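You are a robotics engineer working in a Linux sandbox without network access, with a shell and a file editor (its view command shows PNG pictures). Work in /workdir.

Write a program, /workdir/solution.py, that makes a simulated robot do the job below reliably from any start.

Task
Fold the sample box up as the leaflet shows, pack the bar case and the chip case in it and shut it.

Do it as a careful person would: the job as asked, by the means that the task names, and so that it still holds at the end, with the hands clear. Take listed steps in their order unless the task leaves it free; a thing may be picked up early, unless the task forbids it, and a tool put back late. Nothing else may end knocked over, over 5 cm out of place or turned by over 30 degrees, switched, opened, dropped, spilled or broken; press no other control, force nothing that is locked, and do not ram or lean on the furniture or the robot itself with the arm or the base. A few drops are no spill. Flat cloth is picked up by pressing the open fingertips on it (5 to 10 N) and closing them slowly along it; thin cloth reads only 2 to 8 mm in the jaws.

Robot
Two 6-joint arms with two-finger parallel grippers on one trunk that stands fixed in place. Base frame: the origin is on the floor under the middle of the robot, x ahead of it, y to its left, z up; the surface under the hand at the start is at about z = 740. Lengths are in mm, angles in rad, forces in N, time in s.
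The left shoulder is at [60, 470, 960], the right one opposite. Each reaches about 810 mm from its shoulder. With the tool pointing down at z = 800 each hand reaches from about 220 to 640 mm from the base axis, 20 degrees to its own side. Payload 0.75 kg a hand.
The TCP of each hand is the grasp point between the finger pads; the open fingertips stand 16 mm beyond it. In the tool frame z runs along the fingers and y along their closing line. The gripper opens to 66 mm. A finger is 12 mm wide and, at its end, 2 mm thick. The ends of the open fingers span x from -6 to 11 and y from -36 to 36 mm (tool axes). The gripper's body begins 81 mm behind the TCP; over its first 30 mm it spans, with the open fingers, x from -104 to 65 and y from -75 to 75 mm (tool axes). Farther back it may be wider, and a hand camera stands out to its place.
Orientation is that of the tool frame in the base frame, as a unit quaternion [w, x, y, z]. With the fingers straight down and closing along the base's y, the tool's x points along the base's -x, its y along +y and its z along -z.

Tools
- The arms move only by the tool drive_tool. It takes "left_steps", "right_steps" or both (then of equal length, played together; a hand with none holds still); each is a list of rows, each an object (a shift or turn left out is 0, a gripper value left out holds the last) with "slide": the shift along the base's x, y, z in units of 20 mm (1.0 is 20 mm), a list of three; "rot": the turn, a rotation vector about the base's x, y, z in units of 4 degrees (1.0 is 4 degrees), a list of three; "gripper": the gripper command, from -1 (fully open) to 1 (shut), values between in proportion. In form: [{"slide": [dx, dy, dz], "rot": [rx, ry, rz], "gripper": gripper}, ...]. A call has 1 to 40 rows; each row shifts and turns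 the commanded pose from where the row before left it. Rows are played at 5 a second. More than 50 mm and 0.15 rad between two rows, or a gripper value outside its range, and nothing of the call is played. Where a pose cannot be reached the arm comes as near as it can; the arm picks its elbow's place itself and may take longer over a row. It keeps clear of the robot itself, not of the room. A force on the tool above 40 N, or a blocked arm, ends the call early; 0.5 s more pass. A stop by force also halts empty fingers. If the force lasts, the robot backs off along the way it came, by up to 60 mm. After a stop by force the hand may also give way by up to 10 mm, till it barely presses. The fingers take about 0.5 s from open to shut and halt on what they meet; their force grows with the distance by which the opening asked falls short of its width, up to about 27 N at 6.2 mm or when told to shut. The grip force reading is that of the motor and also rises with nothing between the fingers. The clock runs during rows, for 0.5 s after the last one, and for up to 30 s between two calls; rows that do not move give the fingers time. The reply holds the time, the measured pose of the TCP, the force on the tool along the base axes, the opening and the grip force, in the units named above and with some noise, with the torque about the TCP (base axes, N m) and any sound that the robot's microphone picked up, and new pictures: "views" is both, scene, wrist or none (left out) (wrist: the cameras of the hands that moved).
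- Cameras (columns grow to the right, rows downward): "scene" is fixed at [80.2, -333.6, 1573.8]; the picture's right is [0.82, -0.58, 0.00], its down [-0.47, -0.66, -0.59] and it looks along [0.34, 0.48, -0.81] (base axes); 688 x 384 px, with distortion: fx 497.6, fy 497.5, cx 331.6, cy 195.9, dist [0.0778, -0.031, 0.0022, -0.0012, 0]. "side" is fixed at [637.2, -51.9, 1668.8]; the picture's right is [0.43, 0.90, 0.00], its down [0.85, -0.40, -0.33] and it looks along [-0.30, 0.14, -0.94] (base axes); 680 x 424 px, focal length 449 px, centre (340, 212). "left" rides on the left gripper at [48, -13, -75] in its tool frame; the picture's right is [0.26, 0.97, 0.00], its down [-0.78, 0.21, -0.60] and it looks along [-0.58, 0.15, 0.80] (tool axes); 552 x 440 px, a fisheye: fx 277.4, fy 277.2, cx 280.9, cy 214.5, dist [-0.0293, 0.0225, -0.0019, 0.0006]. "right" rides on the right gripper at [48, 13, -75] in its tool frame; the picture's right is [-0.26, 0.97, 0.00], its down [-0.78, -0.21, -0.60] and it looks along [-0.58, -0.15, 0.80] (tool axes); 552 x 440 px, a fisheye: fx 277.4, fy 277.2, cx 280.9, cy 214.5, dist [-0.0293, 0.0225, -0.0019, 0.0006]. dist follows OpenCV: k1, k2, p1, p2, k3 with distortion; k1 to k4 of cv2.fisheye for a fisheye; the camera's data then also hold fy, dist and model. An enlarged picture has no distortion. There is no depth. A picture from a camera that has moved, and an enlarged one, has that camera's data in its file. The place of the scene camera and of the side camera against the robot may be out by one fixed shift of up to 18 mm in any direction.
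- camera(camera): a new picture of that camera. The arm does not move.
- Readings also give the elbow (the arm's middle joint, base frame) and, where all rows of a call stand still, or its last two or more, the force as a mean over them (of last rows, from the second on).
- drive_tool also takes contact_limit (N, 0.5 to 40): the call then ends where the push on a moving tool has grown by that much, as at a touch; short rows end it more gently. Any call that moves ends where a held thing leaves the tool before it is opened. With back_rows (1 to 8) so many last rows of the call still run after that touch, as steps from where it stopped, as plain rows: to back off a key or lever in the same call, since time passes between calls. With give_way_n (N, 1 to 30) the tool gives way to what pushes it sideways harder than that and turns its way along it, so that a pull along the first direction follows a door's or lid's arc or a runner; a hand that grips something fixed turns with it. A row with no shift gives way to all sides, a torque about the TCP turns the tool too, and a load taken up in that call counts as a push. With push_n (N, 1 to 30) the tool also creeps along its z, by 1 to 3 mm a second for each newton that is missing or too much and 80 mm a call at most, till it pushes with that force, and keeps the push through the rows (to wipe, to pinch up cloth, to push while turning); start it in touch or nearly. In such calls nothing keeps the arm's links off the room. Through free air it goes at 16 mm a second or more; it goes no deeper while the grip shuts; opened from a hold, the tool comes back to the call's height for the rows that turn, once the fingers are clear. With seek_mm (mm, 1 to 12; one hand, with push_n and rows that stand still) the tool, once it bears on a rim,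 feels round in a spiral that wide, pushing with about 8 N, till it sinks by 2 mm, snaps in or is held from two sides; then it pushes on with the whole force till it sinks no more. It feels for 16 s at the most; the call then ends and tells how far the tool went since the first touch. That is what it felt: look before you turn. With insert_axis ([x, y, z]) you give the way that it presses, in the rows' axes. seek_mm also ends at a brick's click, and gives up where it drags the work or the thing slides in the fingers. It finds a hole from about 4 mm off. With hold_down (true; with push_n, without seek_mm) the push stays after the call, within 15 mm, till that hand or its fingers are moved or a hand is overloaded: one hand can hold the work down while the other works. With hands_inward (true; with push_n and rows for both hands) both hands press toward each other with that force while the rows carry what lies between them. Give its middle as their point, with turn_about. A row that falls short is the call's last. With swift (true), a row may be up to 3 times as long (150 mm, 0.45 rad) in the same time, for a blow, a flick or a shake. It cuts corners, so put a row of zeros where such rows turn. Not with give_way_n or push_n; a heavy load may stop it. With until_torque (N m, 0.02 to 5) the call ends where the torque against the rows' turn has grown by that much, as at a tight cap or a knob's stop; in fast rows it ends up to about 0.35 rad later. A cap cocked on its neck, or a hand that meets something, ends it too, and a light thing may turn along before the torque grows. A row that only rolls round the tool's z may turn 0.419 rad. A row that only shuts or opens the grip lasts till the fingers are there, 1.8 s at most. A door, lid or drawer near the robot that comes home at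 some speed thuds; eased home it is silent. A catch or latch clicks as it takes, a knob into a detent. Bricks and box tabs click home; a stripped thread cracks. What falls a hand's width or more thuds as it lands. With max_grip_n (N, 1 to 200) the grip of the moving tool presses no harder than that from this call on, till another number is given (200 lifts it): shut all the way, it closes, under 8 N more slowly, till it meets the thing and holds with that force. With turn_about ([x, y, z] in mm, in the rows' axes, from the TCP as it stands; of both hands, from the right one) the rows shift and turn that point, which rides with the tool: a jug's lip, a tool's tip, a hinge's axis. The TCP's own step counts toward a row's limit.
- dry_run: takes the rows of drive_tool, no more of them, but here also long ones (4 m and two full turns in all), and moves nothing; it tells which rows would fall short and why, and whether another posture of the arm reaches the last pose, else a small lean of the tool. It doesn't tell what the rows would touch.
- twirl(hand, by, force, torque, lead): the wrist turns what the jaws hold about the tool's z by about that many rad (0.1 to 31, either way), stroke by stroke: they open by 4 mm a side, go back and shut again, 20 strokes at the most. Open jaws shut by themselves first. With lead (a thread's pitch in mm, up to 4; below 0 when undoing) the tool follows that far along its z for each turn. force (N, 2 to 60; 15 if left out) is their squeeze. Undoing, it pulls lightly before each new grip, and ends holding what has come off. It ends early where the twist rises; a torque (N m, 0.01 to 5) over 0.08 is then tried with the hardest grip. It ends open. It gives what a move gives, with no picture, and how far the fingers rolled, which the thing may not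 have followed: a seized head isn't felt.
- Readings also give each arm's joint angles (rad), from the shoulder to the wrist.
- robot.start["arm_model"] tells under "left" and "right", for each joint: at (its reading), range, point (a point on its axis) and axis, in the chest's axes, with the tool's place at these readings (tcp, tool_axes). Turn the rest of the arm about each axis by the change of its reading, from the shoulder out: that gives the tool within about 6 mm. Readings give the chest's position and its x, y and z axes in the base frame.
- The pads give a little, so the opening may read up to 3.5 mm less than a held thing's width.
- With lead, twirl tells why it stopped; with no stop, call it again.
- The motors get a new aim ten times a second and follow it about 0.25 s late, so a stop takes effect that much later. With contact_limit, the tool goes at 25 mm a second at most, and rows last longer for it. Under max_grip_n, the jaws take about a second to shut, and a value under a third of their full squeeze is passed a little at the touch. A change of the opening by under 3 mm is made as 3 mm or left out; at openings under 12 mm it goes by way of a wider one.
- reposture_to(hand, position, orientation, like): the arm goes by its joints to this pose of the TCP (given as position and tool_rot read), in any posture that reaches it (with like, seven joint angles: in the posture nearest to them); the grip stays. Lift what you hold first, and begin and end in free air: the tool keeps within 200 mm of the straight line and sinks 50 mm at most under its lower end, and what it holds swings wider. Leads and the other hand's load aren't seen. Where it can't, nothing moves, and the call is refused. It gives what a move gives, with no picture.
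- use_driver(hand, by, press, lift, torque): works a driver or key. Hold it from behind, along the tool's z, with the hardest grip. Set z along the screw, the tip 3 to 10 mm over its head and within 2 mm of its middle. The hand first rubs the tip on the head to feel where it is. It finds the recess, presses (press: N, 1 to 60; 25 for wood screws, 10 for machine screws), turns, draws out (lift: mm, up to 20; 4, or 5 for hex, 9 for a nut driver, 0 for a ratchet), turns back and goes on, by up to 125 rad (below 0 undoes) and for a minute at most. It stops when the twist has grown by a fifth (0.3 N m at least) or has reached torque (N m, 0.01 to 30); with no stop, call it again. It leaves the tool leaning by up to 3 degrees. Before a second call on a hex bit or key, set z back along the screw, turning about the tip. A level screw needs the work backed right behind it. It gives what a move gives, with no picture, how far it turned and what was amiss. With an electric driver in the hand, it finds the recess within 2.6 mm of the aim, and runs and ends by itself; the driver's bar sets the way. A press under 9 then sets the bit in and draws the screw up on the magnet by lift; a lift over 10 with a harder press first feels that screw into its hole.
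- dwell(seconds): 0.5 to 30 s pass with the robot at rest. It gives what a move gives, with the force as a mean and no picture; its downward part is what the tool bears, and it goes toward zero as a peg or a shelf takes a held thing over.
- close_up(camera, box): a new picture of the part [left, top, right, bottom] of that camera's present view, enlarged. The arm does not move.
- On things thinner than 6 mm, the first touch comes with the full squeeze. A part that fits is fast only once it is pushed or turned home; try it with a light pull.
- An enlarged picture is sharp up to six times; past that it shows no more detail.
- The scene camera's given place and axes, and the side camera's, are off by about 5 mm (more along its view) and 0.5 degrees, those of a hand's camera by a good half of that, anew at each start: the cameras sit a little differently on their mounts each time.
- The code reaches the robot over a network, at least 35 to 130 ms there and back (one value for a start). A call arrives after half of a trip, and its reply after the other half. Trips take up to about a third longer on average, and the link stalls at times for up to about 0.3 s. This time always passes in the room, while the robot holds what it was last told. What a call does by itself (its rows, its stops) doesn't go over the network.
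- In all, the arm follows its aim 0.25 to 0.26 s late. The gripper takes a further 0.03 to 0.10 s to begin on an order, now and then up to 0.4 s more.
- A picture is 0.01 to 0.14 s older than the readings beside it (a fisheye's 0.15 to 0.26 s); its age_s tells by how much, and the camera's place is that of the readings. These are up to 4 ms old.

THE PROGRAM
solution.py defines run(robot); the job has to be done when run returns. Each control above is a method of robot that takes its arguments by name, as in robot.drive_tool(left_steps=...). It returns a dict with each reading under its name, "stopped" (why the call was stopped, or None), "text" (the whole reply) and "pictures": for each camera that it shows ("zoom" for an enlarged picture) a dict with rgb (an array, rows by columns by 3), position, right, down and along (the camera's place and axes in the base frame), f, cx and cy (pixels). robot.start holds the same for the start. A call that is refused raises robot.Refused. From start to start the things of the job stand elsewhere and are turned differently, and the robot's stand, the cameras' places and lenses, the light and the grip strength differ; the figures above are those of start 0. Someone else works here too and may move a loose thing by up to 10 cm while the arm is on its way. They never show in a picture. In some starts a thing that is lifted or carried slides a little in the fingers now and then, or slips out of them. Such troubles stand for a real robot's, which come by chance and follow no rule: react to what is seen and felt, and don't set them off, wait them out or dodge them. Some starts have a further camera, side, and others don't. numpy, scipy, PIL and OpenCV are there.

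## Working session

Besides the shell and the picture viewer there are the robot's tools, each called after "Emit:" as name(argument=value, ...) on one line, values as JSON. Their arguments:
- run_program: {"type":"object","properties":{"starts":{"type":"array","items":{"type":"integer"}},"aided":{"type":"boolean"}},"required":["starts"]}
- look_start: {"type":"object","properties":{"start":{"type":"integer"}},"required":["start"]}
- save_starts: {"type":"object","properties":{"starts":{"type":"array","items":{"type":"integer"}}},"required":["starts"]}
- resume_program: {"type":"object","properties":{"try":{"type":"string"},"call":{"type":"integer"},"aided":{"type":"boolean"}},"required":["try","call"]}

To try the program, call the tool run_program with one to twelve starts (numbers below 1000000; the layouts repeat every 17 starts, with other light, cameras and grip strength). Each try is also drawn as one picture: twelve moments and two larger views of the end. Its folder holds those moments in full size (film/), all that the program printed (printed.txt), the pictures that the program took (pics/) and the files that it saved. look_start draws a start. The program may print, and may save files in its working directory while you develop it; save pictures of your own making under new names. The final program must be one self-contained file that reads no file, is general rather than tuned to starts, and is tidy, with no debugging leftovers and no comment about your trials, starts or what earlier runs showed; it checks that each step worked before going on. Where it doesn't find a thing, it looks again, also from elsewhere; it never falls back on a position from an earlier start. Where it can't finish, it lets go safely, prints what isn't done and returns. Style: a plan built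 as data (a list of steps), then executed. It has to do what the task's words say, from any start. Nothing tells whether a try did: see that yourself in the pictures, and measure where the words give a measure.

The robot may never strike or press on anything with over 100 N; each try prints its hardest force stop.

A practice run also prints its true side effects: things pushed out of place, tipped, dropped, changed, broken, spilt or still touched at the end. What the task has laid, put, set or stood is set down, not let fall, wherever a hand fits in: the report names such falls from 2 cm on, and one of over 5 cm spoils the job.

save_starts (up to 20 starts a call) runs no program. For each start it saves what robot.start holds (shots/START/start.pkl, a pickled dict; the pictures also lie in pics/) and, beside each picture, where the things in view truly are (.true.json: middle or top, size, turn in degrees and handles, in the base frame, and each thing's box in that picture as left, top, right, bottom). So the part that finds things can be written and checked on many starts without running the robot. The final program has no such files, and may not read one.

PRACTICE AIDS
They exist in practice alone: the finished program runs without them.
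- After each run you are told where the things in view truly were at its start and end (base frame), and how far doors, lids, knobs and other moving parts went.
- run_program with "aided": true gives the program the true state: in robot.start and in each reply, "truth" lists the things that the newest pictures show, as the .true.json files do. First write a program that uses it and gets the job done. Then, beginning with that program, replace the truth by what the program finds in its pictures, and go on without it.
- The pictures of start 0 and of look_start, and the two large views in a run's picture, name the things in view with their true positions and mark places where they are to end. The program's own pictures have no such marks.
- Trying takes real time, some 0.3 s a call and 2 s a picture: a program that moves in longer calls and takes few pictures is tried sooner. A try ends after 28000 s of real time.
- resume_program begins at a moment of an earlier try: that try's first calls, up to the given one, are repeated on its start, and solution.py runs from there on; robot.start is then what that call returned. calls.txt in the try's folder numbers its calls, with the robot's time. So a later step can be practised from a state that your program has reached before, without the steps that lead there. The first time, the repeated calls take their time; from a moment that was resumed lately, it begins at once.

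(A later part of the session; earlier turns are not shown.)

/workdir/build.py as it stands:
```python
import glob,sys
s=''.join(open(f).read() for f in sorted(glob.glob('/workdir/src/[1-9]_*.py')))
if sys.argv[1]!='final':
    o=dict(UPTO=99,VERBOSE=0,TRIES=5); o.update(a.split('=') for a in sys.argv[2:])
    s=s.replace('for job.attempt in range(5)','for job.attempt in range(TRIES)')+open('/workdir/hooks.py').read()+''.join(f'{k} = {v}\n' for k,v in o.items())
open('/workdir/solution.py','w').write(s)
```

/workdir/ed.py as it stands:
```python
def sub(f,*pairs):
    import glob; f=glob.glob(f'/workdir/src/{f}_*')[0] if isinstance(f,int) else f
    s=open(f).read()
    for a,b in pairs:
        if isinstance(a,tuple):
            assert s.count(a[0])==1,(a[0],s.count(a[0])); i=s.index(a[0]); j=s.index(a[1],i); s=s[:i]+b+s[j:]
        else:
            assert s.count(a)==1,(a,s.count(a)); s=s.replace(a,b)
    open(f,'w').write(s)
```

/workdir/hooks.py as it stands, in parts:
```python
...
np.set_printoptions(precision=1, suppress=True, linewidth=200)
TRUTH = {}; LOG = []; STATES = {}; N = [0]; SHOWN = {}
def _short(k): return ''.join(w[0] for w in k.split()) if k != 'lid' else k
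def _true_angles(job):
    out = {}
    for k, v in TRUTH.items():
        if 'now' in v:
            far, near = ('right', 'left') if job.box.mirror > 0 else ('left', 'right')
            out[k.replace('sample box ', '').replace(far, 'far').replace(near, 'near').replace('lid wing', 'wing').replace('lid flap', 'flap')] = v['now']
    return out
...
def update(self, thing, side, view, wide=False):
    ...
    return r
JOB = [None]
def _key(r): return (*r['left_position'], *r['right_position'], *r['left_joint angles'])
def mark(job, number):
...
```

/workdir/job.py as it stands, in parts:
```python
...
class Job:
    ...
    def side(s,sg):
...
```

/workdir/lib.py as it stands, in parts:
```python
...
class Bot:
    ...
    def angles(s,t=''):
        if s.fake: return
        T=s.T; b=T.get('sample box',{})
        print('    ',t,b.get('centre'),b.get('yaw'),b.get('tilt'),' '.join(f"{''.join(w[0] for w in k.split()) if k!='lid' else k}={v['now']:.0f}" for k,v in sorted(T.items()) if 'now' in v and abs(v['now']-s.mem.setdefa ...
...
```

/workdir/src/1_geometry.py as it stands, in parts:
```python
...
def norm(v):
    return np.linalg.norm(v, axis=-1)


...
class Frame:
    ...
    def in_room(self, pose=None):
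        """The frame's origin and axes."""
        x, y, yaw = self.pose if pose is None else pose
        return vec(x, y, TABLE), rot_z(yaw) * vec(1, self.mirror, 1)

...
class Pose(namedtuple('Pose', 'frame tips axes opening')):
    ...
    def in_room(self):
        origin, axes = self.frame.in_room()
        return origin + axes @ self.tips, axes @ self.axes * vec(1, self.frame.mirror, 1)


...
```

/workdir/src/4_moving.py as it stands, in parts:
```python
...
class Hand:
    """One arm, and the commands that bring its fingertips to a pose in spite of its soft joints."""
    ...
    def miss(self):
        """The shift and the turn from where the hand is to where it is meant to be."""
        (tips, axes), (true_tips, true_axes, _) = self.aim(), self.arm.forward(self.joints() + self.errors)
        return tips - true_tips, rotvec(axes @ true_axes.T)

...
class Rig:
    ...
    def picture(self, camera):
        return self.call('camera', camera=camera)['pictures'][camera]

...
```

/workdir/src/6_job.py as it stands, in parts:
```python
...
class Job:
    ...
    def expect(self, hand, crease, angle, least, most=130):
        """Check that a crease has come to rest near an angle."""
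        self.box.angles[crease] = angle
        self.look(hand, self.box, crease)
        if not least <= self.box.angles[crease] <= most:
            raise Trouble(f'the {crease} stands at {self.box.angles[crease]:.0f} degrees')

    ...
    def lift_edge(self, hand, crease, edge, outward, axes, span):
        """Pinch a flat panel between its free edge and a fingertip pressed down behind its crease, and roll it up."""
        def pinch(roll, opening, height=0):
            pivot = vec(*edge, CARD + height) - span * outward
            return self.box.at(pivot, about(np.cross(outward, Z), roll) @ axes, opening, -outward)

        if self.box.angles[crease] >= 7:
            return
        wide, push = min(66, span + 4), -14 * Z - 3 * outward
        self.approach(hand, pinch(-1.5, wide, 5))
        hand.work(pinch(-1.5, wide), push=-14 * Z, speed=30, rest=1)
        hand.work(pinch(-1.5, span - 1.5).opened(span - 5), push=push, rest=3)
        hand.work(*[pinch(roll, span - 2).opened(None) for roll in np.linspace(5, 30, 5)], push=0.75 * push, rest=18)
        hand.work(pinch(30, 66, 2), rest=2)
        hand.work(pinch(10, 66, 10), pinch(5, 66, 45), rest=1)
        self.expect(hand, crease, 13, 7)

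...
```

View /workdir/runs/054_start13/film.png

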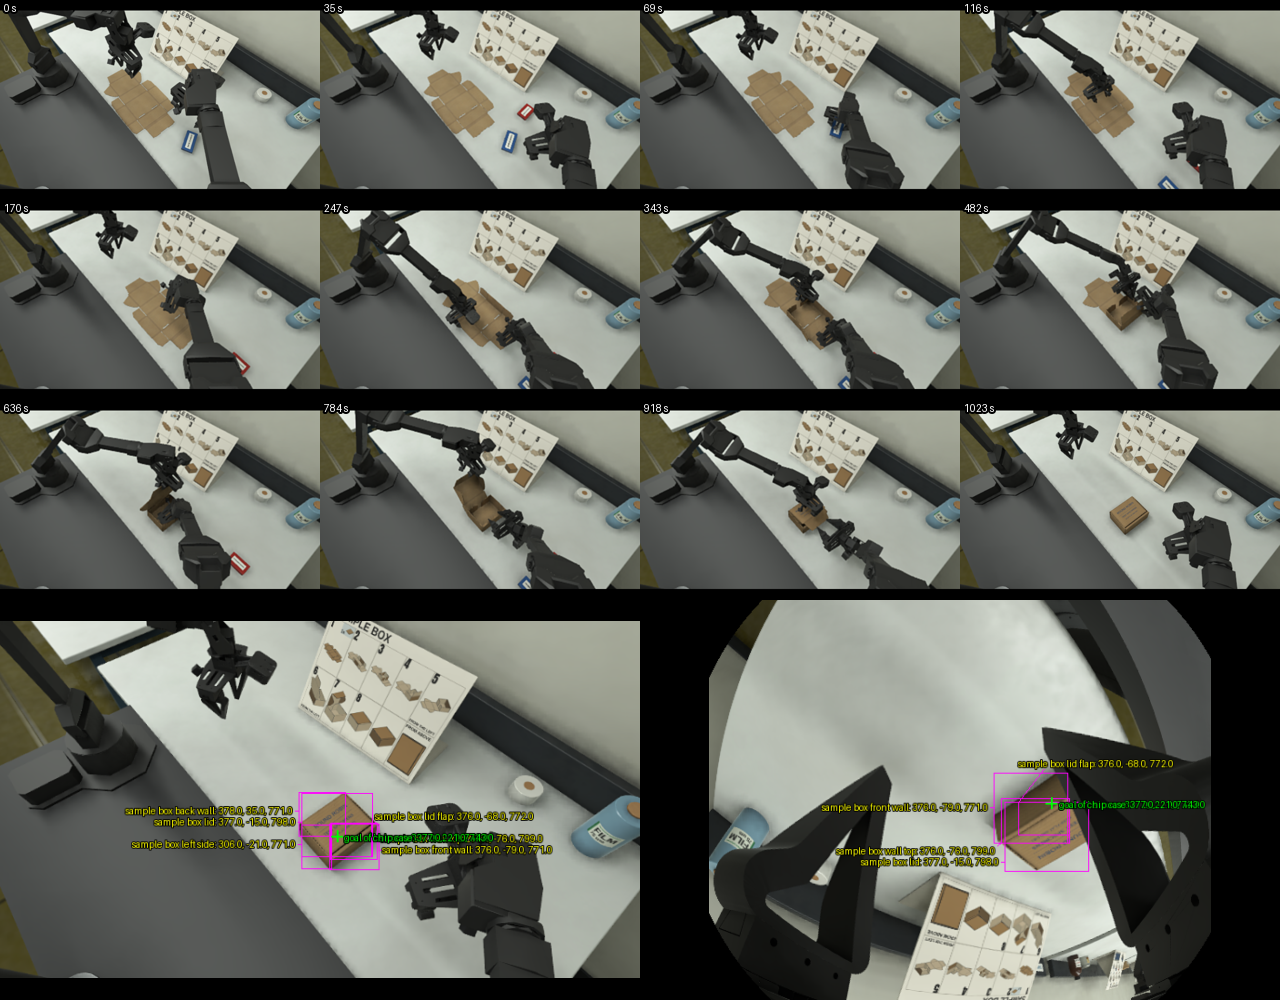

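```bash
cd /workdir
sed -n 466,490p runs/054_start13/calls.txt | cut -c1-170; python3 - <<'EOF'
from ed import sub
sub('/workdir/hooks.py',("TRUTH = {}; LOG","""import builtins
_OUT = []
def print(*a, loud=False):
    t = ' '.join(map(str, a)); _OUT.append(t); open('dev.txt', 'w').write('\\n'.join(_OUT) + '\\n')
    if loud or not t.startswith((' ', '===')): builtins.print(t[:110])
TRUTH = {}; LOG"""),
("JOB = [None]\n","""JOB = [None]; PREV = {}
def probe(tag=''):
    job = JOB[0]; job.rig.picture('side' if 'side' in job.tracker.whites else 'scene'); b = TRUTH.get('sample box', {}); ta = _true_angles(job)
    txt = ' '.join(f'{_short(k)}={v:.0f}' for k, v in sorted(ta.items()) if abs(v - PREV.get(k, 0)) > 1.5 and not PREV.update({k: v}))
    print(f'      {tag} box', *[int(x) for x in b.get('centre', [])], b.get('yaw'), b.get('tilt'), txt)
_work = Hand.work
def work(self, *poses, **k):
    f = sys._getframe(1)
    while f.f_code.co_name in ('go', 'travel', 'rise', 'jaws', 'settle', 'back_off', '<listcomp>'): f = f.f_back
    try: _work(self, *poses, **k)
    finally:
        name = f.f_code.co_name; Q = JOB[0].box.in_room()[1]; e = -self.miss()[0] @ Q
        if name in TRACE or name in PROBE or norm(e) > 12:
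            print(f'    [{N[0]}]{self.side[0]} {name}:{f.f_lineno - f.f_code.co_firstlineno} e{e} F{(self.rig.reply[self.side + "_wrist_force"] @ Q).round().astype(int)} w{self.width}/{self.rig.reply[self.side + "_grip_force"]}')
        if name in PROBE and (k.get('push') is not None or name != 'shut') and sys._getframe(1).f_code.co_name not in ('go', 'rise'): probe()
Hand.work = work
"""))
sub('/workdir/build.py',("TRIES=5)","TRIES=5,TRACE=\"'lift_edge fold_side raise_front_wall press centre put pick fold_ear'.split()\",PROBE=\"'shut roll_in_inner_wall'.split()\")"))
sub(6,("self.expect(hand, crease, 13, 7)","self.expect(hand, crease, 13, 6)"),("if self.box.angles[crease] >= 7:","if self.box.angles[crease] >= 6:"))
EOF
python3 build.py dev VERBOSE=1 TRIES=3
```

```text
466 881.7 s drive_tool
467 885.2 s drive_tool
468 888.2 s drive_tool
469 890.9 s drive_tool
470 892.8 s drive_tool
471 895.9 s drive_tool
472 896.7 s drive_tool
473 897.6 s drive_tool
474 899.5 s drive_tool
475 901.3 s drive_tool
476 903.0 s drive_tool
477 904.2 s drive_tool
478 905.3 s drive_tool
479 906.6 s drive_tool
480 908.2 s drive_tool
481 916.9 s dwell
482 917.9 s drive_tool
483 919.4 s drive_tool
484 922.6 s drive_tool
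485 923.9 s drive_tool
486 930.2 s drive_tool
487 935.9 s dwell
488 938.3 s drive_tool
489 938.5 s camera
490 940.4 s drive_tool
```

Emit:
run_program(starts=[15,2,9,6], aided=true)

```text
start 15: the program ran to its end; ended at 323 s after 193 calls; force stops 0; side effects: sample box is still touched; sample box roll is still touched; picture: runs/055_start15/film.png
truly, at the start (base frame, mm): sample box middle [482.0, 217.0, 741.0], turned 162.0 degrees; bar case middle [377.0, -118.0, 748.0], turned 175.0 degrees; sample box inside top [482.0, 215.0, 743.0], turned 162.0 degrees; chip case middle [505.0, -125.0, 748.0], turned -88.0 degrees; sample box right back ear middle [361.0, 170.0, 741.0], turned to 0.0 degrees (shut 90.0, open 0.0); sample box right side middle [387.0, 249.0, 741.0], turned to -0.0 degrees (shut 90.0, open 0.0); sample box right lid wing middle [346.0, 84.0, 741.0], turned to 0.0 degrees (shut 90.0, open 0.0); sample box lid flap middle [406.0, -13.0, 741.0], turned to -0.0 degrees (shut 90.0, open 0.0); sample box back wall middle [455.0, 136.0, 741.0], turned to -0.0 degrees (shut 90.0, open 0.0); sample box lid middle [430.0, 59.0, 741.0], turned to -0.0 degrees (shut 90.0, open 0.0); sample box right front ear middle [413.0, 327.0, 741.0], turned to -0.0 degrees (shut 90.0, open 0.0); sample box front wall middle [509.0, 298.0, 741.0], turned to -0.0 degrees (shut 90.0, open 0.0); sample box left lid wing middle [511.0, 29.0, 741.0], turned to 0.0 degrees (shut 90.0, open 0.0); sample box left back ear middle [551.0, 107.0, 741.0], turned to 0.0 degrees (shut 90.0, open 0.0); sample box wall top middle [520.0, 329.0, 741.0], turned to -0.0 degrees (shut 90.0, open 0.0); sample box left side middle [578.0, 185.0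, 741.0], turned to -0.0 degrees (shut 90.0, open 0.0)
truly, at the end (base frame, mm): sample box middle [363.0, -9.0, 741.0], turned 175.0 degrees; bar case middle [287.0, -368.0, 748.0], turned -89.0 degrees; sample box inside top [363.0, -11.0, 743.0], turned 175.0 degrees; chip case middle [456.0, -371.0, 748.0], turned 90.0 degrees; sample box wall top middle [374.0, 108.0, 741.0], turned to -0.9 degrees (shut 90.0, open 0.0); sample box inner wall middle [377.0, 140.0, 741.0], turned to 1.1 degrees (shut 90.0, open 0.0); sample box right side middle [263.0, 0.0, 742.0], turned to 0.4 degrees (shut 90.0, open 0.0); sample box front wall middle [371.0, 76.0, 741.0], turned to -0.0 degrees (shut 90.0, open 0.0); sample box right back ear middle [255.0, -82.0, 742.0], turned to 0.3 degrees (shut 90.0, open 0.0); sample box left front ear middle [445.0, 66.0, 770.0], turned to -0.6 degrees (shut 90.0, open 0.0); sample box right front ear middle [271.0, 82.0, 742.0], turned to 0.3 degrees (shut 90.0, open 0.0); sample box back wall middle [355.0, -95.0, 741.0], turned to 0.0 degrees (shut 90.0, open 0.0); sample box right lid wing middle [260.0, -169.0, 742.0], turned to 0.2 degrees (shut 90.0, open 0.0); sample box left side middle [437.0, -16.0, 771.0], turned to 85.0 degrees (shut 90.0, open 0.0); sample box lid middle [347.0, -175.0, 742.0], turned to 0.0 degrees (shut 90.0, open 0.0); sample box left back ear middle [429.0, -99.0, 770.0], turned to -0.5 degrees (shut 90.0, open 0.0)
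truly, parts that move: sample box right back ear turns from 90 (shut) to 0 (open) degrees: 0 at the start, 0 to 0.3 on the way, 0.3 at the end; sample box right side turns from 90 (shut) to 0 (open) degrees: -0 at the start, -0 to 0.4 on the way, 0.4 at the end; sample box right lid wing turns from 90 (shut) to 0 (open) degrees: 0 at the start, 0 to 0.2 on the way, 0.2 at the end; sample box lid flap turns from 90 (shut) to 0 (open) degrees: -0 at the start, -0 to -0 on the way, 0 at the end; sample box back wall turns from 90 (shut) to 0 (open) degrees: -0 at the start, -0 to 0.1 on the way, 0 at the end; sample box lid turns from 90 (shut) to 0 (open) degrees: -0 at the start, -0.1 to -0 on the way, 0 at the end; sample box right front ear turns from 90 (shut) to 0 (open) degrees: -0 at the start, -0 to 0.3 on the way, 0.3 at the end; sample box front wall turns from 90 (shut) to 0 (open) degrees: -0 at the start, -0.1 to 0.2 on the way, -0 at the end
fold up the near side: the right hand fell short
fold up the near side: the right hand fell short
fold up the near side: the right hand fell short
Not done: fold up the near side

start 2: the program ran to its end; ended at 986 s after 535 calls; force stops 0; side effects: none; picture: runs/055_start2/film.png
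truly, at the start (base frame, mm): sample box middle [371.0, 103.0, 741.0], turned -3.0 degrees; bar case middle [460.0, -229.0, 748.0], turned 35.0 degrees; sample box inside top [371.0, 105.0, 743.0], turned -3.0 degrees; chip case middle [613.0, -116.0, 748.0], turned 148.0 degrees; sample box left side middle [271.0, 108.0, 741.0], turned to -0.0 degrees (shut 90.0, open 0.0); sample box front wall middle [367.0, 17.0, 741.0], turned to -0.0 degrees (shut 90.0, open 0.0); sample box back wall middle [376.0, 189.0, 741.0], turned to -0.0 degrees (shut 90.0, open 0.0); sample box left front ear middle [266.0, 26.0, 741.0], turned to -0.0 degrees (shut 90.0, open 0.0); sample box left back ear middle [275.0, 191.0, 741.0], turned to 0.0 degrees (shut 90.0, open 0.0); sample box wall top middle [365.0, -15.0, 741.0], turned to -0.0 degrees (shut 90.0, open 0.0); sample box right side middle [472.0, 98.0, 741.0], turned to -0.0 degrees (shut 90.0, open 0.0); sample box inner wall middle [363.0, -47.0, 741.0], turned to -0.0 degrees (shut 90.0, open 0.0); sample box right front ear middle [467.0, 15.0, 741.0], turned to -0.0 degrees (shut 90.0, open 0.0); sample box right back ear middle [476.0, 180.0, 741.0], turned to 0.0 degrees (shut 90.0, open 0.0); sample box lid middle [380.0, 269.0, 741.0], turned to -0.0 degrees (shut 90.0, open 0.0); sample box left lid wing middle [293.0, 276.0, 741.0], turned to 0.0 degrees (shut 90.0, open 0.0)
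truly, at the end (base frame, mm): sample box wall top middle [365.0, -70.0, 799.0], turned to 94.6 degrees (shut 90.0, open 0.0); sample box front wall middle [365.0, -73.0, 771.0], turned to 89.6 degrees (shut 90.0, open 0.0); sample box inner wall middle [365.0, -66.0, 770.0], turned to 84.7 degrees (shut 90.0, open 0.0); sample box lid flap middle [364.0, -61.0, 772.0], turned to 85.8 degrees (shut 90.0, open 0.0); sample box back wall middle [359.0, 41.0, 771.0], turned to 87.9 degrees (shut 90.0, open 0.0); sample box left back ear middle [317.0, 35.0, 771.0], turned to 89.5 degrees (shut 90.0, open 0.0); sample box lid middle [361.0, -9.0, 798.0], turned to 94.1 degrees (shut 90.0, open 0.0); sample box left lid wing middle [296.0, -15.0, 778.0], turned to 92.5 degrees (shut 90.0, open 0.0); sample box left side middle [290.0, -20.0, 771.0], turned to 89.9 degrees (shut 90.0, open 0.0); sample box right side middle [433.0, -12.0, 771.0], turned to 89.9 degrees (shut 90.0, open 0.0); leaflet middle [740.0, 193.0, 873.0], turned -73.0 degrees
truly, parts that move: sample box left side turns from 90 (shut) to 0 (open) degrees: -0 at the start, -0 to 152.2 on the way, 89.9 at the end; sample box front wall turns from 90 (shut) to 0 (open) degrees: -0 at the start, -6.9 to 90.5 on the way, 89.6 at the end; sample box back wall turns from 90 (shut) to 0 (open) degrees: -0 at the start, -0.5 to 90.4 on the way, 87.9 at the end; sample box left front ear turns from 90 (shut) to 0 (open) degrees: -0 at the start, -41.7 to 152.8 on the way, 89.6 at the end; sample box left back ear turns from 90 (shut) to 0 (open) degrees: 0 at the start, -42 to 152.8 on the way, 89.5 at the end; sample box wall top turns from 90 (shut) to 0 (open) degrees: -0 at the start, -0.8 to 97.6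 on the way, 94.6 at the end; sample box right side turns from 90 (shut) to 0 (open) degrees: -0 at the start, -0.1 to 147.3 on the way, 89.9 at the end; sample box inner wall turns from 90 (shut) to 0 (open) degrees: -0 at the start, -0 to 107.1 on the way, 84.7 at the end
fold up the far side: the sample box is not as it was
fold up the near side: the left hand fell short
fold up the near side: the sample box is not as it was

start 9: the program ran to its end; ended at 154 s after 112 calls; force stops 0; side effects: none; picture: runs/055_start9/film.png
truly, at the start (base frame, mm): sample box middle [267.0, 46.0, 741.0], turned 36.0 degrees; bar case middle [317.0, -196.0, 748.0], turned -127.0 degrees; sample box inside top [266.0, 47.0, 743.0], turned 36.0 degrees; chip case middle [479.0, -71.0, 748.0], turned -40.0 degrees; sample box right side middle [349.0, 104.0, 741.0], turned to -0.0 degrees (shut 90.0, open 0.0); sample box inner wall middle [355.0, -76.0, 741.0], turned to -0.0 degrees (shut 90.0, open 0.0); sample box right back ear middle [301.0, 171.0, 741.0], turned to 0.0 degrees (shut 90.0, open 0.0); sample box right front ear middle [397.0, 37.0, 741.0], turned to -0.0 degrees (shut 90.0, open 0.0); sample box wall top middle [336.0, -50.0, 741.0], turned to -0.0 degrees (shut 90.0, open 0.0); sample box left front ear middle [234.0, -80.0, 741.0], turned to -0.0 degrees (shut 90.0, open 0.0); sample box back wall middle [217.0, 115.0, 741.0], turned to -0.0 degrees (shut 90.0, open 0.0); sample box front wall middle [318.0, -24.0, 741.0], turned to -0.0 degrees (shut 90.0, open 0.0); sample box right lid wing middle [240.0, 234.0, 741.0], turned to 0.0 degrees (shut 90.0, open 0.0); sample box lid middle [171.0, 181.0, 741.0], turned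 to -0.0 degrees (shut 90.0, open 0.0); sample box left side middle [186.0, -13.0, 741.0], turned to -0.0 degrees (shut 90.0, open 0.0); sample box left back ear middle [138.0, 54.0, 741.0], turned to 0.0 degrees (shut 90.0, open 0.0)
truly, at the end (base frame, mm): sample box middle [375.0, -9.0, 741.0], turned 28.0 degrees; bar case middle [288.0, -367.0, 748.0], turned -90.0 degrees; sample box inside top [374.0, -7.0, 743.0], turned 28.0 degrees; chip case middle [454.0, -367.0, 748.0], turned 90.0 degrees; sample box lid flap middle [262.0, 205.0, 742.0], turned to 0.0 degrees (shut 90.0, open 0.0); sample box right lid wing middle [373.0, 181.0, 742.0], turned to 0.1 degrees (shut 90.0, open 0.0); sample box lid middle [297.0, 138.0, 742.0], turned to -0.0 degrees (shut 90.0, open 0.0); sample box left front ear middle [325.0, -129.0, 742.0], turned to 0.2 degrees (shut 90.0, open 0.0); sample box inner wall middle [446.0, -141.0, 742.0], turned to 0.0 degrees (shut 90.0, open 0.0); leaflet middle [597.0, 258.0, 873.0], turned -78.0 degrees; sample box wall top middle [431.0, -113.0, 742.0], turned to 0.1 degrees (shut 90.0, open 0.0); sample box right back ear middle [425.0, 112.0, 742.0], turned to 0.3 degrees (shut 90.0, open 0.0); sample box front wall middle [415.0, -84.0, 742.0], turned to 0.0 degrees (shut 90.0, open 0.0); sample box left lid wing middle [219.0, 100.0, 742.0], turned to 0.0 degrees (shut 90.0, open 0.0); sample box back wall middle [335.0, 67.0, 742.0], turned to 0.0 degrees (shut 90.0, open 0.0); sample box left side middle [286.0, -56.0, 742.0], turned to 0.2 degrees (shut 90.0, open 0.0)
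truly, parts that move: sample box right side turns from 90 (shut) to 0 (open) degrees: -0 at the start, -0 to 0.2 on the way, 0.2 at the end; sample box inner wall turns from 90 (shut) to 0 (open) degrees: -0 at the start, -0 to -0 on the way, 0 at the end; sample box right back ear turns from 90 (shut) to 0 (open) degrees: 0 at the start, 0 to 0.3 on the way, 0.3 at the end; sample box right front ear turns from 90 (shut) to 0 (open) degrees: -0 at the start, -0 to -0 on the way, -0 at the end; sample box wall top turns from 90 (shut) to 0 (open) degrees: -0 at the start, -0 to 0.1 on the way, 0.1 at the end; sample box left front ear turns from 90 (shut) to 0 (open) degrees: -0 at the start, -0 to 0.2 on the way, 0.2 at the end; sample box back wall turns from 90 (shut) to 0 (open) degrees: -0 at the start, -0 to 0.1 on the way, 0 at the end; sample box front wall turns from 90 (shut) to 0 (open) degrees: -0 at the start, -0 to -0 on the way, 0 at the end
bring the blank between the hands: the sample box is not as it was
bring the blank between the hands: the sample box is not as it was
bring the blank between the hands: the sample box is not as it was
Not done: bring the blank between the hands

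start 6: the program ran to its end; ended at 270 s after 212 calls; force stops 0; side effects: sample box is still touched; picture: runs/055_start6/film.png
truly, at the start (base frame, mm): sample box middle [306.0, 83.0, 741.0], turned 29.0 degrees; bar case middle [277.0, -234.0, 748.0], turned 40.0 degrees; sample box inside top [305.0, 85.0, 743.0], turned 29.0 degrees; chip case middle [403.0, -196.0, 748.0], turned 48.0 degrees; sample box front wall middle [348.0, 9.0, 741.0], turned to -0.0 degrees (shut 90.0, open 0.0); sample box right side middle [394.0, 133.0, 741.0], turned to -0.0 degrees (shut 90.0, open 0.0); sample box right front ear middle [434.0, 61.0, 741.0], turned to -0.0 degrees (shut 90.0, open 0.0); sample box wall top middle [364.0, -19.0, 741.0], turned to -0.0 degrees (shut 90.0, open 0.0); sample box back wall middle [264.0, 158.0, 741.0], turned to -0.0 degrees (shut 90.0, open 0.0); sample box right back ear middle [353.0, 205.0, 741.0], turned to 0.0 degrees (shut 90.0, open 0.0); sample box inner wall middle [380.0, -47.0, 741.0], turned to -0.0 degrees (shut 90.0, open 0.0); sample box left side middle [219.0, 34.0, 741.0], turned to -0.0 degrees (shut 90.0, open 0.0); sample box left front ear middle [259.0, -38.0, 741.0], turned to -0.0 degrees (shut 90.0, open 0.0); sample box left back ear middle [178.0, 106.0, 741.0], turned to 0.0 degrees (shut 90.0, open 0.0); sample box lid middle [224.0, 228.0, 741.0], turned to -0.0 degrees (shut 90.0, open 0.0); sample box right lid wing middle [299.0, 273.0, 741.0], turned to 0.0 degrees (shut 90.0, open 0.0)
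truly, at the end (base frame, mm): sample box middle [364.0, 1.0, 741.0], turned 15.0 degrees; bar case middle [279.0, -369.0, 748.0], turned 89.0 degrees; sample box inside top [363.0, 2.0, 743.0], turned 15.0 degrees; chip case middle [451.0, -368.0, 748.0], turned -91.0 degrees; sample box back wall middle [342.0, 84.0, 741.0], turned to 0.1 degrees (shut 90.0, open 0.0); sample box front wall middle [385.0, -82.0, 742.0], turned to 0.0 degrees (shut 90.0, open 0.0); sample box right side middle [461.0, 26.0, 742.0], turned to 0.3 degrees (shut 90.0, open 0.0); sample box left side middle [266.0, -25.0, 742.0], turned to 0.4 degrees (shut 90.0, open 0.0); sample box right back ear middle [440.0, 106.0, 742.0], turned to 0.3 degrees (shut 90.0, open 0.0); sample box left back ear middle [246.0, 55.0, 742.0], turned to 0.2 degrees (shut 90.0, open 0.0); sample box wall top middle [393.0, -114.0, 742.0], turned to 0.0 degrees (shut 90.0, open 0.0); sample box right front ear middle [482.0, -54.0, 742.0], turned to 0.1 degrees (shut 90.0, open 0.0); sample box left front ear middle [287.0, -104.0, 742.0], turned to 0.1 degrees (shut 90.0, open 0.0); sample box lid middle [322.0, 162.0, 742.0], turned to -0.0 degrees (shut 90.0, open 0.0); sample box inner wall middle [401.0, -145.0, 742.0], turned to 0.1 degrees (shut 90.0, open 0.0); sample box right lid wing middle [405.0, 186.0, 742.0], turned to 0.2 degrees (shut 90.0, open 0.0)
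truly, parts that move: sample box front wall turns from 90 (shut) to 0 (open) degrees: -0 at the start, -0 to 0.2 on the way, 0 at the end; sample box right side turns from 90 (shut) to 0 (open) degrees: -0 at the start, -0 to 0.3 on the way, 0.3 at the end; sample box right front ear turns from 90 (shut) to 0 (open) degrees: -0 at the start, -0 to 0.1 on the way, 0.1 at the end; sample box wall top turns from 90 (shut) to 0 (open) degrees: -0 at the start, -0 to 0.1 on the way, 0 at the end; sample box back wall turns from 90 (shut) to 0 (open) degrees: -0 at the start, -0 to 0.1 on the way, 0.1 at the end; sample box right back ear turns from 90 (shut) to 0 (open) degrees: 0 at the start, 0 to 0.3 on the way, 0.3 at the end; sample box inner wall turns from 90 (shut) to 0 (open) degrees: -0 at the start, -0 to 0.1 on the way, 0.1 at the end; sample box left side turns from 90 (shut) to 0 (open) degrees: -0 at the start, -0 to 0.4 on the way, 0.4 at the end
bring the blank between the hands: the sample box is not as it was
bring the blank between the hands: the box does not slide to the workplace
bring the blank between the hands: the box does not slide to the workplace
Not done: bring the blank between the hands
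```

```bash
cd /workdir; for s in 9 6; do echo START $s; sed -n '/=== 2 set/,$p' runs/055_start$s/dev.txt | cut -c1-120 | head -42; done; echo START 15; sed -n '/=== 4 /,$p' runs/055_start15/dev.txt | cut -c1-130 | head -48; grep -i -A2 "reach" runs/055_start15/calls.txt | head
```

```text
START 9
=== 2 set the chip case aside | call 62 t 88
  [65]l sam 146/1 mv[-0.   0.4 -0.1] d[ 2.6 -4.4 -0.3]
  [66]r sam 102/2 mv[-1.6  1.6  0.1] d[ 1.1 -2.8 -0.2]
  [68]r sam 94/36 mv[ 1.2 -0.3 -0. ] d[ 1.1 -2.8 -0.2] BAD
bring the blank between the hands: the sample box is not as it was
  [74]l sam 152/0 mv[ 1.3 -1.1 -0.2] d[ 2.4 -3.9 -0.4]
  [75]r sam 105/2 mv[-1.1  1.1  0.4] d[ 1.3 -2.9 -0. ]
  [76]l sam 151/0 mv[ 0.9 -0.7 -0.4] d[ 2.2 -3.5 -0.4]
  [77]r sam 105/2 mv[-0.6  0.9  0.3] d[ 1.7 -2.6 -0.1]
  [79]r sam 95/34 mv[ 1.1  0.2 -0.3] d[ 2.8 -2.4 -0.4]
    [84]r press:7 e[-0.4 -0.3  2.2] F[ 8  5 14] w55.6/0.1
    [85]r centre:16 e[-13.2   8.7   2.5] F[-13  -9  12] w54.8/0.2
  [89]l sam 24/155 mv[ 2.5  2.4 -1.8] d[  6.  -1. -30.] BAD
bring the blank between the hands: the sample box is not as it was
  [92]l sam 26/160 mv[5.3 5.9 1. ] d[  6.  -1. -30.] BAD
  [96] locate sample box 2.65 [366.   4.  30.]
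  [97]l sam 234/0 mv[ 1.  -6.1 -0.4] d[ 3.  -3.1 -0.4]
  [98]r sam 145/1 mv[-1.8  0.7  0.2] d[ 1.2 -2.3 -0.3]
  [99]l sam 233/0 mv[ 1.1 -1.  -0.2] d[ 2.4 -3.3 -0.5]
  [100]r sam 157/1 mv[-0.7  0.8  0.1] d[ 1.7 -2.4 -0.4]
  [102]l sam 130/0 mv[-0.8  0.1 -0. ] d[ 0.9 -2.4 -0.4]
    [107]l press:7 e[-0.7  2.3  1.1] F[ 0  2 17] w56.0/0.0
    [108]l centre:16 e[-5.9  0.4  1.6] F[-12  15  13] w55.2/0.1
  [112]l sam 24/175 mv[ 4.  -1.9  1.9] d[ -5.   9. -28.] BAD
bring the blank between the hands: the sample box is not as it was
Not done: bring the blank between the hands
START 6
=== 2 set the chip case aside | call 63 t 88
  [66]l sam 179/1 mv[ 1.6  0.3 -0.3] d[ 6.5 -3.3  0.6]
  [67]r sam 105/0 mv[-3.5  2.   0.2] d[ 3.  -1.3  0.8]
  [69]l sam 139/0 mv[ 2.3 -0.8 -0.1] d[ 5.3 -2.1  0.7]
    [74]l press:7 e[1.8 0.3 1.7] F[ 1 -5 25] w55.9/0.0
    [75]l centre:16 e[-2.4  4.1  1.9] F[-12  18  18] w55.4/0.0
  [79]l sam 40/130 mv[ 8.4 -7.5  6.7] d[  0.   6. -18.] BAD
bring the blank between the hands: the sample box is not as it was
  [82]l sam 55/107 mv[ 8.9 -9.6  8.9] d[  0.   6. -18.] BAD
  [86] locate sample box 2.58 [374.  -8.  18.]
  [87]l sam 213/0 mv[ 1.7 -1.1  0.3] d[ 5.7 -3.1  0.3]
  [88]r sam 151/0 mv[-2.9  1.5  0.4] d[ 2.8 -1.6  0.6]
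  [89]l sam 213/0 mv[ 2.5 -1.2 -0.5] d[ 5.3 -2.8  0.2]
  [90]r sam 152/0 mv[-1.3  1.1  0.3] d[ 4.  -1.7  0.5]
  [92]r sam 165/0 mv[ 0.4  0.7 -0.1] d[ 4.3 -1.   0.3]
    [96]r press:7 e[-0.8 -1.4  1.7] F[ 3  2 21] w55.4/0.1
    [97]r centre:16 e[ 6.4 -7.   1.9] F[ -7 -17  16] w55.9/0.1
  [101]l sam 183/24 mv[ 5.  -5.7 16.8] d[ 7.  -1.7 -0.2]
  [102]r sam 157/0 mv[-0.5  0.2  0.7] d[ 6.4 -1.5  0.5]
  [104]r sam 129/3 mv[-0.2 -0.2  0.1] d[ 6.2 -1.7  0.7]
    [107]r press:7 e[-1.1 -0.2  1. ] F[-13  -8  16] w55.6/0.1
    [108]r centre:16 e[ 5.8 -9.3  1.3] F[ 3 -4 20] w55.9/0.1
  [112]l sam 211/1 mv[ 3.9 -3.9 16.9] d[ 6.9 -0.9 -0.1]
  [113]r sam 152/0 mv[-0.8  1.   0.5] d[6.1 0.1 0.4]
  [115]l sam 133/0 mv[ 1.3 -0.8 -0.2] d[ 7.4 -0.8  0.3]
    [117]l press:7 e[0.4 1.3 1. ] F[ 2 -5 20] w55.9/0.1
    [118]l centre:16 e[ 0.7 -0.4  1.1] F[  9 -14   7] w56.2/0.9
  [122]l sam 210/0 mv[ 2.8 -0.9 16.2] d[ 6.8 -0.9  0.2]
  [123]r sam 149/0 mv[-1.   0.6  0.4] d[ 5.8 -0.3  0.6]
  [125]l sam 130/0 mv[ 0.8 -0.8 -0. ] d[ 6.6 -1.1  0.5]
    [130]l press:7 e[-0.8  1.9  1.7] F[-5 15 16] w55.9/0.0
    [131]l centre:16 e[0.1 5.2 1.5] F[-3  7 18] w55.4/0.2
  [135]l sam 211/0 mv[ 3.2 -2.5 16. ] d[ 7.2 -0.5 -0. ]
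  [136]r sam 150/0 mv[-1.1  0.4  0.3] d[ 6.2 -0.2  0.3]
  [138]l sam 140/0 mv[ 0.8  0.4 -0.3] d[6.9 0.2 0. ]
    [142]l press:7 e[-0.4  2.4  1.1] F[ 2 -8 19] w55.9/0.1
    [143]l centre:16 e[0.1 3.3 1.3] F[ 1 -1  7] w55.9/0.1
bring the blank between the hands: the box does not slide to the workplace
  [149]l sam 211/0 mv[ 6.2 -3.5 15.9] d[ 7.2 -0.5 -0.1]
  [150]r sam 153/0 mv[-0.3  0.4  0.4] d[ 6.8 -0.1  0.3]
  [151]l sam 211/0 mv[ 1.2 -0.9 -0.3] d[ 8.  -1.  -0.1]
  [152]r sam 154/0 mv[-0.8  0.9  0.3] d[ 7.2 -0.2  0.2]
START 15
=== 4 learn the errors of both hands | call 116 t 196
   errors [  7.   -1.5   1.2 -16.   -1.6  14. ] [-17.7 -13.   12.7  48.7  -4.2  14.7]
  [117]l sam 154/0 mv[-0.7 -2.1  0. ] d[-2.1 -1.6  0.3]
  [118]r sam 214/0 mv[-0.5  2.2  0. ] d[-2.6  0.6  0.3]
  [120]l sam 126/0 mv[3.5 1.9 0.2] d[0.9 2.6 0.4]
    [123]l press:7 e[-1.7 -0.2  1. ] F[ 4  0 25] w56.2/0.1
  [125]r sam 119/8 mv[ 1.1 -0.2  0.1] d[2.  2.4 0.6]
    [128]r lift_edge:10 e[-0.5  1.3  0.8] F[ 11 -12  19] w65.5/0.0
    [129]r lift_edge:11 e[-0.   1.5  1.2] F[ 5 -2 10] w62.4/9.7
    [130]r lift_edge:12 e[-2.6  2.6  0.4] F[-4  9 11] w60.0/2.6
    [131]r lift_edge:13 e[ 2.5 -1.4  3.7] F[-2  2 -3] w66.0/0.1
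    [132]r lift_edge:14 e[-0.  -1.5 -0.7] F[-2  2 -4] w66.0/0.1
  [133]r sam 98/7 mv[-0.2 -1.1  0.1] d[2.7 1.3 0.7] fs=14/14
    [134]r fold_side:12 e[ 0.5 -1.2 -0.5] F[-12  11   1] w66.0/0.0
    [135]r fold_side:13 e[-1.2  1.4 -0.1] F[ 3 -3  2] w66.0/0.0
    [136]r fold_side:15 e[4.5 0.2 0.2] F[ 9 -9 -1] w66.0/0.1
    [137]r fold_side:16 e[3.6 2.3 4.2] F[ 15 -12   4] w66.0/0.0
    [139]r fold_side:18 e[ 1.  -0.4 -4.9] F[  9 -12  -2] w66.0/0.1
  [140]r sam 110/2 mv[-5.2 -0.5 -2.2] d[ 2.5  0.8 -0.5] fs=85/85 fbe=1/-0 ffe=-1/-1
=== 5 fold up the far side | call 141 t 245
  [143]r sam 108/13 mv[-0.4 -1.7 -0.2] d[ 2.1 -0.9 -0.7] fbe=1/-0 ffe=1/-1
   ![146] right hand out of reach, approached as far as the arm can: row 1 (row 1: the arm would meet the robot's body; short by 7
    [146]r lift_edge:10 e[0. 0. 0.] F[ 1 -4 13] w66.0/0.0
fold up the near side: the right hand fell short
    [150]r let_go:9 e[ -1.    8.2 -23.3] F[ 3 -9 -5] w66.0/0.1
    [153]r let_go:11 e[  0.9   6.9 -24. ] F[ 0  1 -6] w66.0/0.0
    [154]r withdraw:5 e[  0.9   5.4 -17.7] F[ 6 -5 -2] w66.0/0.0
  [155]l sam 124/0 mv[-3.2 -5.3  0.8] d[-0.1 -1.2  0.1] fbe=2/-0 ffe=-1/-1 ns=0
  [156]r sam 211/0 mv[-1.   1.4  0.2] d[-1.1  0.2  0.3] fbe=-1/-0 ffe=-1/-1 ns=0
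  [157]l sam 124/0 mv[-0.3 -2.  -0.3] d[-1.4 -1.8 -0. ] fbe=1/-0 ffe=-1/-1
  [158]r sam 211/0 mv[0.1 1.8 0.4] d[-1.2 -0.   0.3] fbe=-1/-0 ffe=-1/-1
  [160]l sam 117/0 mv[3.2 1.5 0.3] d[1.9 1.5 0.6] fbe=-1/-0 ffe=-1/-1
    [165]l press:7 e[-0.7 -1.5  1.3] F[ 3  0 19] w55.7/0.0
    [166]r approach:2 e[ -2.2   3.2 -14.4] F[-3  9  1] w66.0/0.0
  [167]r sam 106/14 mv[-0.9 -2.5 -0.5] d[ 1. -1.  0.] fbe=-1/-0 ffe=3/-1
   ![172] right hand out of reach, approached as far as the arm can: row 1 (row 1: the arm would meet the robot's body; short by 1
    [172]r lift_edge:10 e[0. 0. 0.] F[ 1 -4 11] w65.8/0.0
fold up the near side: the right hand fell short
    [175]r let_go:7 e[ 2.2 -8.6 10.6] F[ 0  0 -5] w66.0/0.1
    [176]r let_go:9 e[ 2.  -9.2 10.9] F[ 3 -8 -4] w66.0/0.0
    [179]r let_go:11 e[  4.4 -11.2  13.5] F[ 0 -2 -5] w66.0/0.1
    [180]r withdraw:5 e[  4.  -12.6  16.5] F[ 6 -6 -1] w66.0/0.1
  [181]l sam 122/0 mv[-2.4 -1.  -0.1] d[-1.3 -2.  -0.1] fbe=1/-0 ffe=-1/-1 ns=0
  [182]r sam 223/1 mv[0.3 2.3 0.4] d[-1.   0.3  0.4] fbe=-1/-0 ffe=-1/-1 ns=4
  [183]l sam 122/0 mv[-0.2 -2.5 -0.5] d[-1.2 -2.1 -0.2] fbe=1/-0 ffe=-1/-1
  [184]r sam 223/1 mv[0.3 2.4 0.5] d[-1.   0.3  0.4] fbe=-1/-0 ffe=-1/-1
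  [186]l sam 120/0 mv[2.6 1.3 0.3] d[1.6 1.6 0.6] fbe=-1/-0 ffe=-1/-1
    [188]l press:7 e[ 0.2 -0.5  1.6] F[ 6  4 19] w55.7/0.1
```

```bash
cd /workdir && sed -n '/=== 4 /,/=== 7 /p' runs/055_start2/dev.txt | cut -c1-130 | grep -v "press:"; sed -n '/=== 19 /,$p' runs/055_start2/dev.txt | cut -c1-130
```

```text
=== 4 learn the errors of both hands | call 105 t 163
   errors [  2.5  -9.   13.3  -7.2 -21.1  35.8] [ 10.4  -4.5   4.9 -32.8 -10.4 -54. ]
  [106]l sam 199/0 mv[-0.1 -0.7 -0.1] d[ 0.2 -1.3 -0.4]
  [107]r sam 180/0 mv[0.4 1.1 0.2] d[ 0.6 -0.2 -0.3]
  [109]r sam 123/0 mv[-1.  -1.4 -0.1] d[-0.4 -1.6 -0.3]
  [115]l sam 122/25 mv[-1.  -0.  -0.2] d[-1.4 -1.6 -0.5]
    [120]l lift_edge:10 e[-0.3  1.7  1.8] F[ 8 -6 20] w65.9/0.1
    [121]l lift_edge:11 e[1.3 1.9 2. ] F[ 19 -14  12] w64.0/13.1
    [122]l lift_edge:12 e[-0.5  2.9  2.1] F[ 0  4 10] w60.8/3.5
    [123]l lift_edge:13 e[0.9 1.6 1. ] F[-8 10  6] w65.9/0.1
    [124]l lift_edge:14 e[-0.2  1.5 -1.6] F[-12  11   1] w65.9/0.0
  [125]l sam 104/0 mv[-0.8 -0.7  0.6] d[-0.1 -2.3  0.1] fs=14/14
    [126]l fold_side:12 e[ 0.4  1.5 -1.3] F[-14  12   1] w65.9/0.0
    [127]l fold_side:13 e[-0.7  0.4  0.3] F[1 1 7] w65.9/0.0
    [128]l fold_side:15 e[ 6.9  1.3 -0.4] F[12 -9 -2] w65.9/0.0
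    [129]l fold_side:16 e[4.5 3.3 4. ] F[ 18 -11   4] w65.9/0.3
    [131]l fold_side:18 e[-1.5  0.8 -7. ] F[ 13 -12  -2] w65.9/0.0
  [132]l sam 79/43 mv[-2.9  0.3  1.3] d[ 6.9 -3.3 -2.9] fs=90/86 fbe=-8/-6 ffe=-8/-6 BAD
fold up the far side: the sample box is not as it was
  [141]l sam 213/3 mv[-5.5  1.8  2.8] d[ 1.4 -1.5 -0.1] fs=86 fbe=-5/-6 ffe=-7/-6
  [142]r sam 152/4 mv[-0.1  1.1  0. ] d[ 1.3 -0.3 -0.1] fs=86 fbe=-3/-6 ffe=-5/-6
  [143]l sam 213/3 mv[-0. -1. -0.] d[ 1.3 -1.4 -0.1] fbe=-5/-6 ffe=-7/-6
  [144]r sam 153/4 mv[0.1 1.1 0. ] d[ 1.4 -0.2 -0.1] fbe=-4/-6 ffe=-5/-6
  [146]r sam 82/23 mv[-0.3 -0.9 -0. ] d[ 1.2 -1.1 -0.1] fbe=-4/-6 ffe=-5/-6
    [150]l fold_side:12 e[-1.9  2.2 -0.6] F[-12  11   0] w65.9/0.1
    [151]l fold_side:13 e[0.2 1.5 0.5] F[0 0 6] w65.6/0.1
    [152]l fold_side:15 e[ 5.8  0.8 -1.5] F[ 11 -10  -4] w65.9/0.1
    [153]l fold_side:16 e[2.4 3.7 2.8] F[16 -9  7] w65.9/0.2
    [155]l fold_side:18 e[-1.4  0.4 -8.3] F[ 8 -8 -3] w65.9/0.2
  [156]l sam 83/29 mv[-7.7  0.8  2.8] d[ 0.4 -1.3  0.7] fs=87/88 fbe=-10/-10 ffe=-9/-10
=== 5 fold up the far side | call 157 t 266
  [159]l sam 103/33 mv[-0.6  0.1  0.1] d[-0.1 -1.2  0.8] fbe=-14/-10 ffe=-10/-10
   ![164] left hand out of reach, approached as far as the arm can: row 1 (row 1: the arm would meet the robot's body; short by 6.
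    [164]l lift_edge:10 e[0. 0. 0.] F[ 1 -2 13] w65.9/0.0
fold up the near side: the left hand fell short
    [166]l let_go:9 e[ -2.8   9.5 -21.3] F[ 3 -9 -4] w65.9/0.1
    [169]l let_go:11 e[ -0.8   7.5 -20.1] F[ 0  0 -5] w65.9/0.0
    [170]l withdraw:5 e[ -1.9   7.5 -17.7] F[ 6 -5 -1] w65.9/0.1
  [173]l sam 220/11 mv[ 0.5  0.1 -0.3] d[ 0.4 -1.1  0.5] fbe=-10/-10 ffe=-11/-10 ns=-0
  [174]r sam 173/12 mv[0.2 1.2 0.1] d[0.6 0.1 0.6] fbe=-11/-10 ffe=-10/-10 ns=0
  [175]l sam 223/11 mv[ 0.1 -1.1 -0.1] d[ 0.7 -1.   0.5] fbe=-10/-10 ffe=-11/-10
  [176]r sam 173/12 mv[-0.1  1.1  0.1] d[0.6 0.1 0.6] fbe=-11/-10 ffe=-10/-10
  [178]r sam 89/22 mv[ 0.4 -0.9 -0.1] d[ 1.1 -0.8  0.5] fbe=-11/-10 ffe=-10/-10
    [184]l approach:2 e[ -2.3   1.1 -11.8] F[-3  9  2] w65.9/0.2
  [185]l sam 103/36 mv[-1.4 -0.3  0.3] d[-0.3 -1.1  0.8] fbe=-14/-10 ffe=-11/-10
    [190]l lift_edge:10 e[-0.4  2.2  1.3] F[ 2 -7 16] w65.9/0.1
    [191]l lift_edge:11 e[0.1 2.1 1.9] F[-1 -1  9] w62.1/5.7
    [192]l lift_edge:12 e[1.  1.8 1.4] F[-7  9 10] w60.2/0.2
    [193]l lift_edge:13 e[ 0.9 -0.7  1.2] F[ 2 -1 -4] w65.9/0.0
    [194]l lift_edge:14 e[ 1.1 -3.5  3.4] F[ 4 -9 -5] w65.9/0.1
  [195]l sam 106/55 mv[ 0.  -0.2 -0.1] d[-0.3 -1.1  0.8] fbe=-14/-10 ffe=-11/-10 ns=15/14 BAD
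fold up the near side: the sample box is not as it was
    [201]l withdraw:5 e[ 4.4 -7.3  9.2] F[ 7 -6  0] w65.9/0.0
  [204]l sam 218/20 mv[ 0.8  0.1 -0.5] d[ 0.5 -1.   0.3] fbe=-9/-10 ffe=-11/-10 ns=15
  [205]r sam 172/11 mv[-0.   1.2  0.1] d[0.5 0.2 0.4] fbe=-12/-10 ffe=-10/-10 ns=14
  [206]l sam 216/21 mv[ 0.3 -1.1 -0. ] d[ 0.8 -1.   0.3] fbe=-9/-10 ffe=-11/-10
  [207]r sam 172/10 mv[-0.3  1.1  0. ] d[0.5 0.1 0.3] fbe=-11/-10 ffe=-10/-10
  [209]r sam 84/23 mv[-0.1 -1.3  0. ] d[ 0.4 -1.1  0.4] fbe=-11/-10 ffe=-10/-10
    [212]l fold_side:12 e[-3.1  2.2 -0.5] F[-3  6  1] w65.9/0.1
    [213]l fold_side:13 e[1.2 2.5 0.7] F[0 0 4] w65.9/0.1
    [214]l fold_side:15 e[-3.8 -3.7  2.5] F[-9  9  3] w65.9/0.1
    [215]l fold_side:16 e[-3.9 -3.5  4.8] F[-18  10  21] w66.2/0.4
    [217]l fold_side:18 e[ 0.4 -2.8 -2.4] F[-1  0 -5] w65.9/0.1
  [218]l sam 175/0 mv[ 0.9  1.4 -0.9] d[0.3 1.3 0.5] fbe=-11/-10 ffe=-10/-10 ns=88/90 nbe=-10/-19 nfe=-18/-19
=== 6 fold up the near side | call 219 t 373
  [221]l sam 156/8 mv[1.1 0.3 0. ] d[1.4 1.6 0.5] fbe=-11/-10 ffe=-10/-10 nbe=-19/-19 nfe=-18/-19
    [226]l fold_ear:12 e[0.4 0.  0.7] F[-3  5  4] w1.9/28.7
    [227]l fold_ear:14 e[ 1.2 -3.8  4.4] F[-1  3  1] w1.9/29.0
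    [229]l fold_ear:17 e[ 1.4 -0.4 -0. ] F[  7 -14  -4] w1.9/29.1
    [230]l fold_ear:18 e[-0.8  0.  -0.4] F[ 5 -8 -4] w20.0/0.1
    [231]l fold_ear:19 e[-1.   0.3 -2.2] F[ 0  0 -6] w20.0/0.0
  [232]l sam 211/13 mv[ 0.3 -1.5  0.3] d[ 1.7  0.  -0.2] fbe=-11/-10 ffe=-10/-10 nbe=91/90 nfe=-18/-18
=== 7 fold in the near back ear | call 233 t 409
=== 19 pack the bar case | call 492 t 902
  [495]l sam 68/1 mv[-0.2  1.8 -0.2] d[0.8 0.9 0.5]
  [496]r sam 121/0 mv[ 0.1 -2.2  0.2] d[ 0.9 -1.2  0.7]
  [498]r sam 107/11 mv[-1.   0.9 -0.4] d[-0.1 -0.3  0.2]
    [500]r press:7 e[ 2.5 -1.1 -0.9] F[-1  0 16] w55.9/0.1
  [502]l sam 230/0 mv[ 1.9 -0.8  0. ] d[ 1.8 -1.2  0.2] bw=38/40
    [503]l shut:16 e[-0.5  1.   3.4] F[ 7 -5 -1] w0.0/23.0
    [504]l shut:17 e[-0.3  2.8 -6.4] F[-4  4  5] w0.0/22.8
    [505]l shut:18 e[1.7 1.  0.2] F[-5  7  4] w0.0/23.0
    [506]l shut:19 e[ 2.7 -1.5  0. ] F[ 0  2 -5] w0.0/23.1
    [507]l shut:20 e[0.4 0.3 2.3] F[-5  9  3] w0.0/22.6
    [508]l shut:21 e[-2.1  1.1  1.5] F[-6 12  1] w64.3/0.7
    [509]l shut:23 e[-2.2 -0.1 -0. ] F[-6 11  1] w64.3/0.4
    [510]l shut:23 e[ 0.  -1.   0.1] F[-6 11  0] w64.0/0.1
    [511]l shut:23 e[ 0.6 -0.5 -0.4] F[ 5 -9  0] w64.0/0.2
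    [512]l shut:24 e[2.  1.4 3.4] F[-5 11  2] w64.3/0.6
       box 362 -14 741 3.0 0 bw=86 fw=92 f=88 iw=85 lid=49 nw=92 wt=95
    [514]l shut:25 e[2.1 1.9 6.8] F[ 0 -5  3] w60.2/1.3
       box 362 -14 741 3.0 0 bw=82 f=103 lid=58
    [516]l shut:26 e[1.7 3.2 6. ] F[  5 -14   5] w64.0/1.1
       box 362 -14 741 3.0 0 bw=85 f=102 lid=69
    [518]l shut:27 e[ 1.8  6.2 -1.8] F[ 6 -9  3] w64.0/1.7
       box 362 -14 741 3.0 0 bw=90 f=109 lid=71
    [520]r shut:31 e[ 3.4 -2.8  0.4] F[-2 -3 -4] w55.9/0.1
    [521]r shut:32 e[1.  0.4 2. ] F[ 6  3 -6] w55.9/0.1
    [522]l shut:33 e[ 1.3  6.  -0.2] F[-6 11 11] w65.9/0.1
       box 362 -16 741 3.0 0 bw=89 f=85 lid=95
    [525]l shut:35 e[-0.8  0.7 -6. ] F[-1  1 -4] w65.9/0.1
    [526]l shut:36 e[ 0.7  0.4 -4.3] F[-1  0 -6] w65.9/0.1
  [532]l sam 117/0 mv[ 1.  -3.8 -0.9] d[1.8 0.  0.3] bw=88/88 lid=93/94
  [533]l sam 115/0 mv[ 0.2 -0.6 -0.1] d[ 2.  -0.6  0.2] lid=92/94
=== 20 shut the box | call 535 t 986
```

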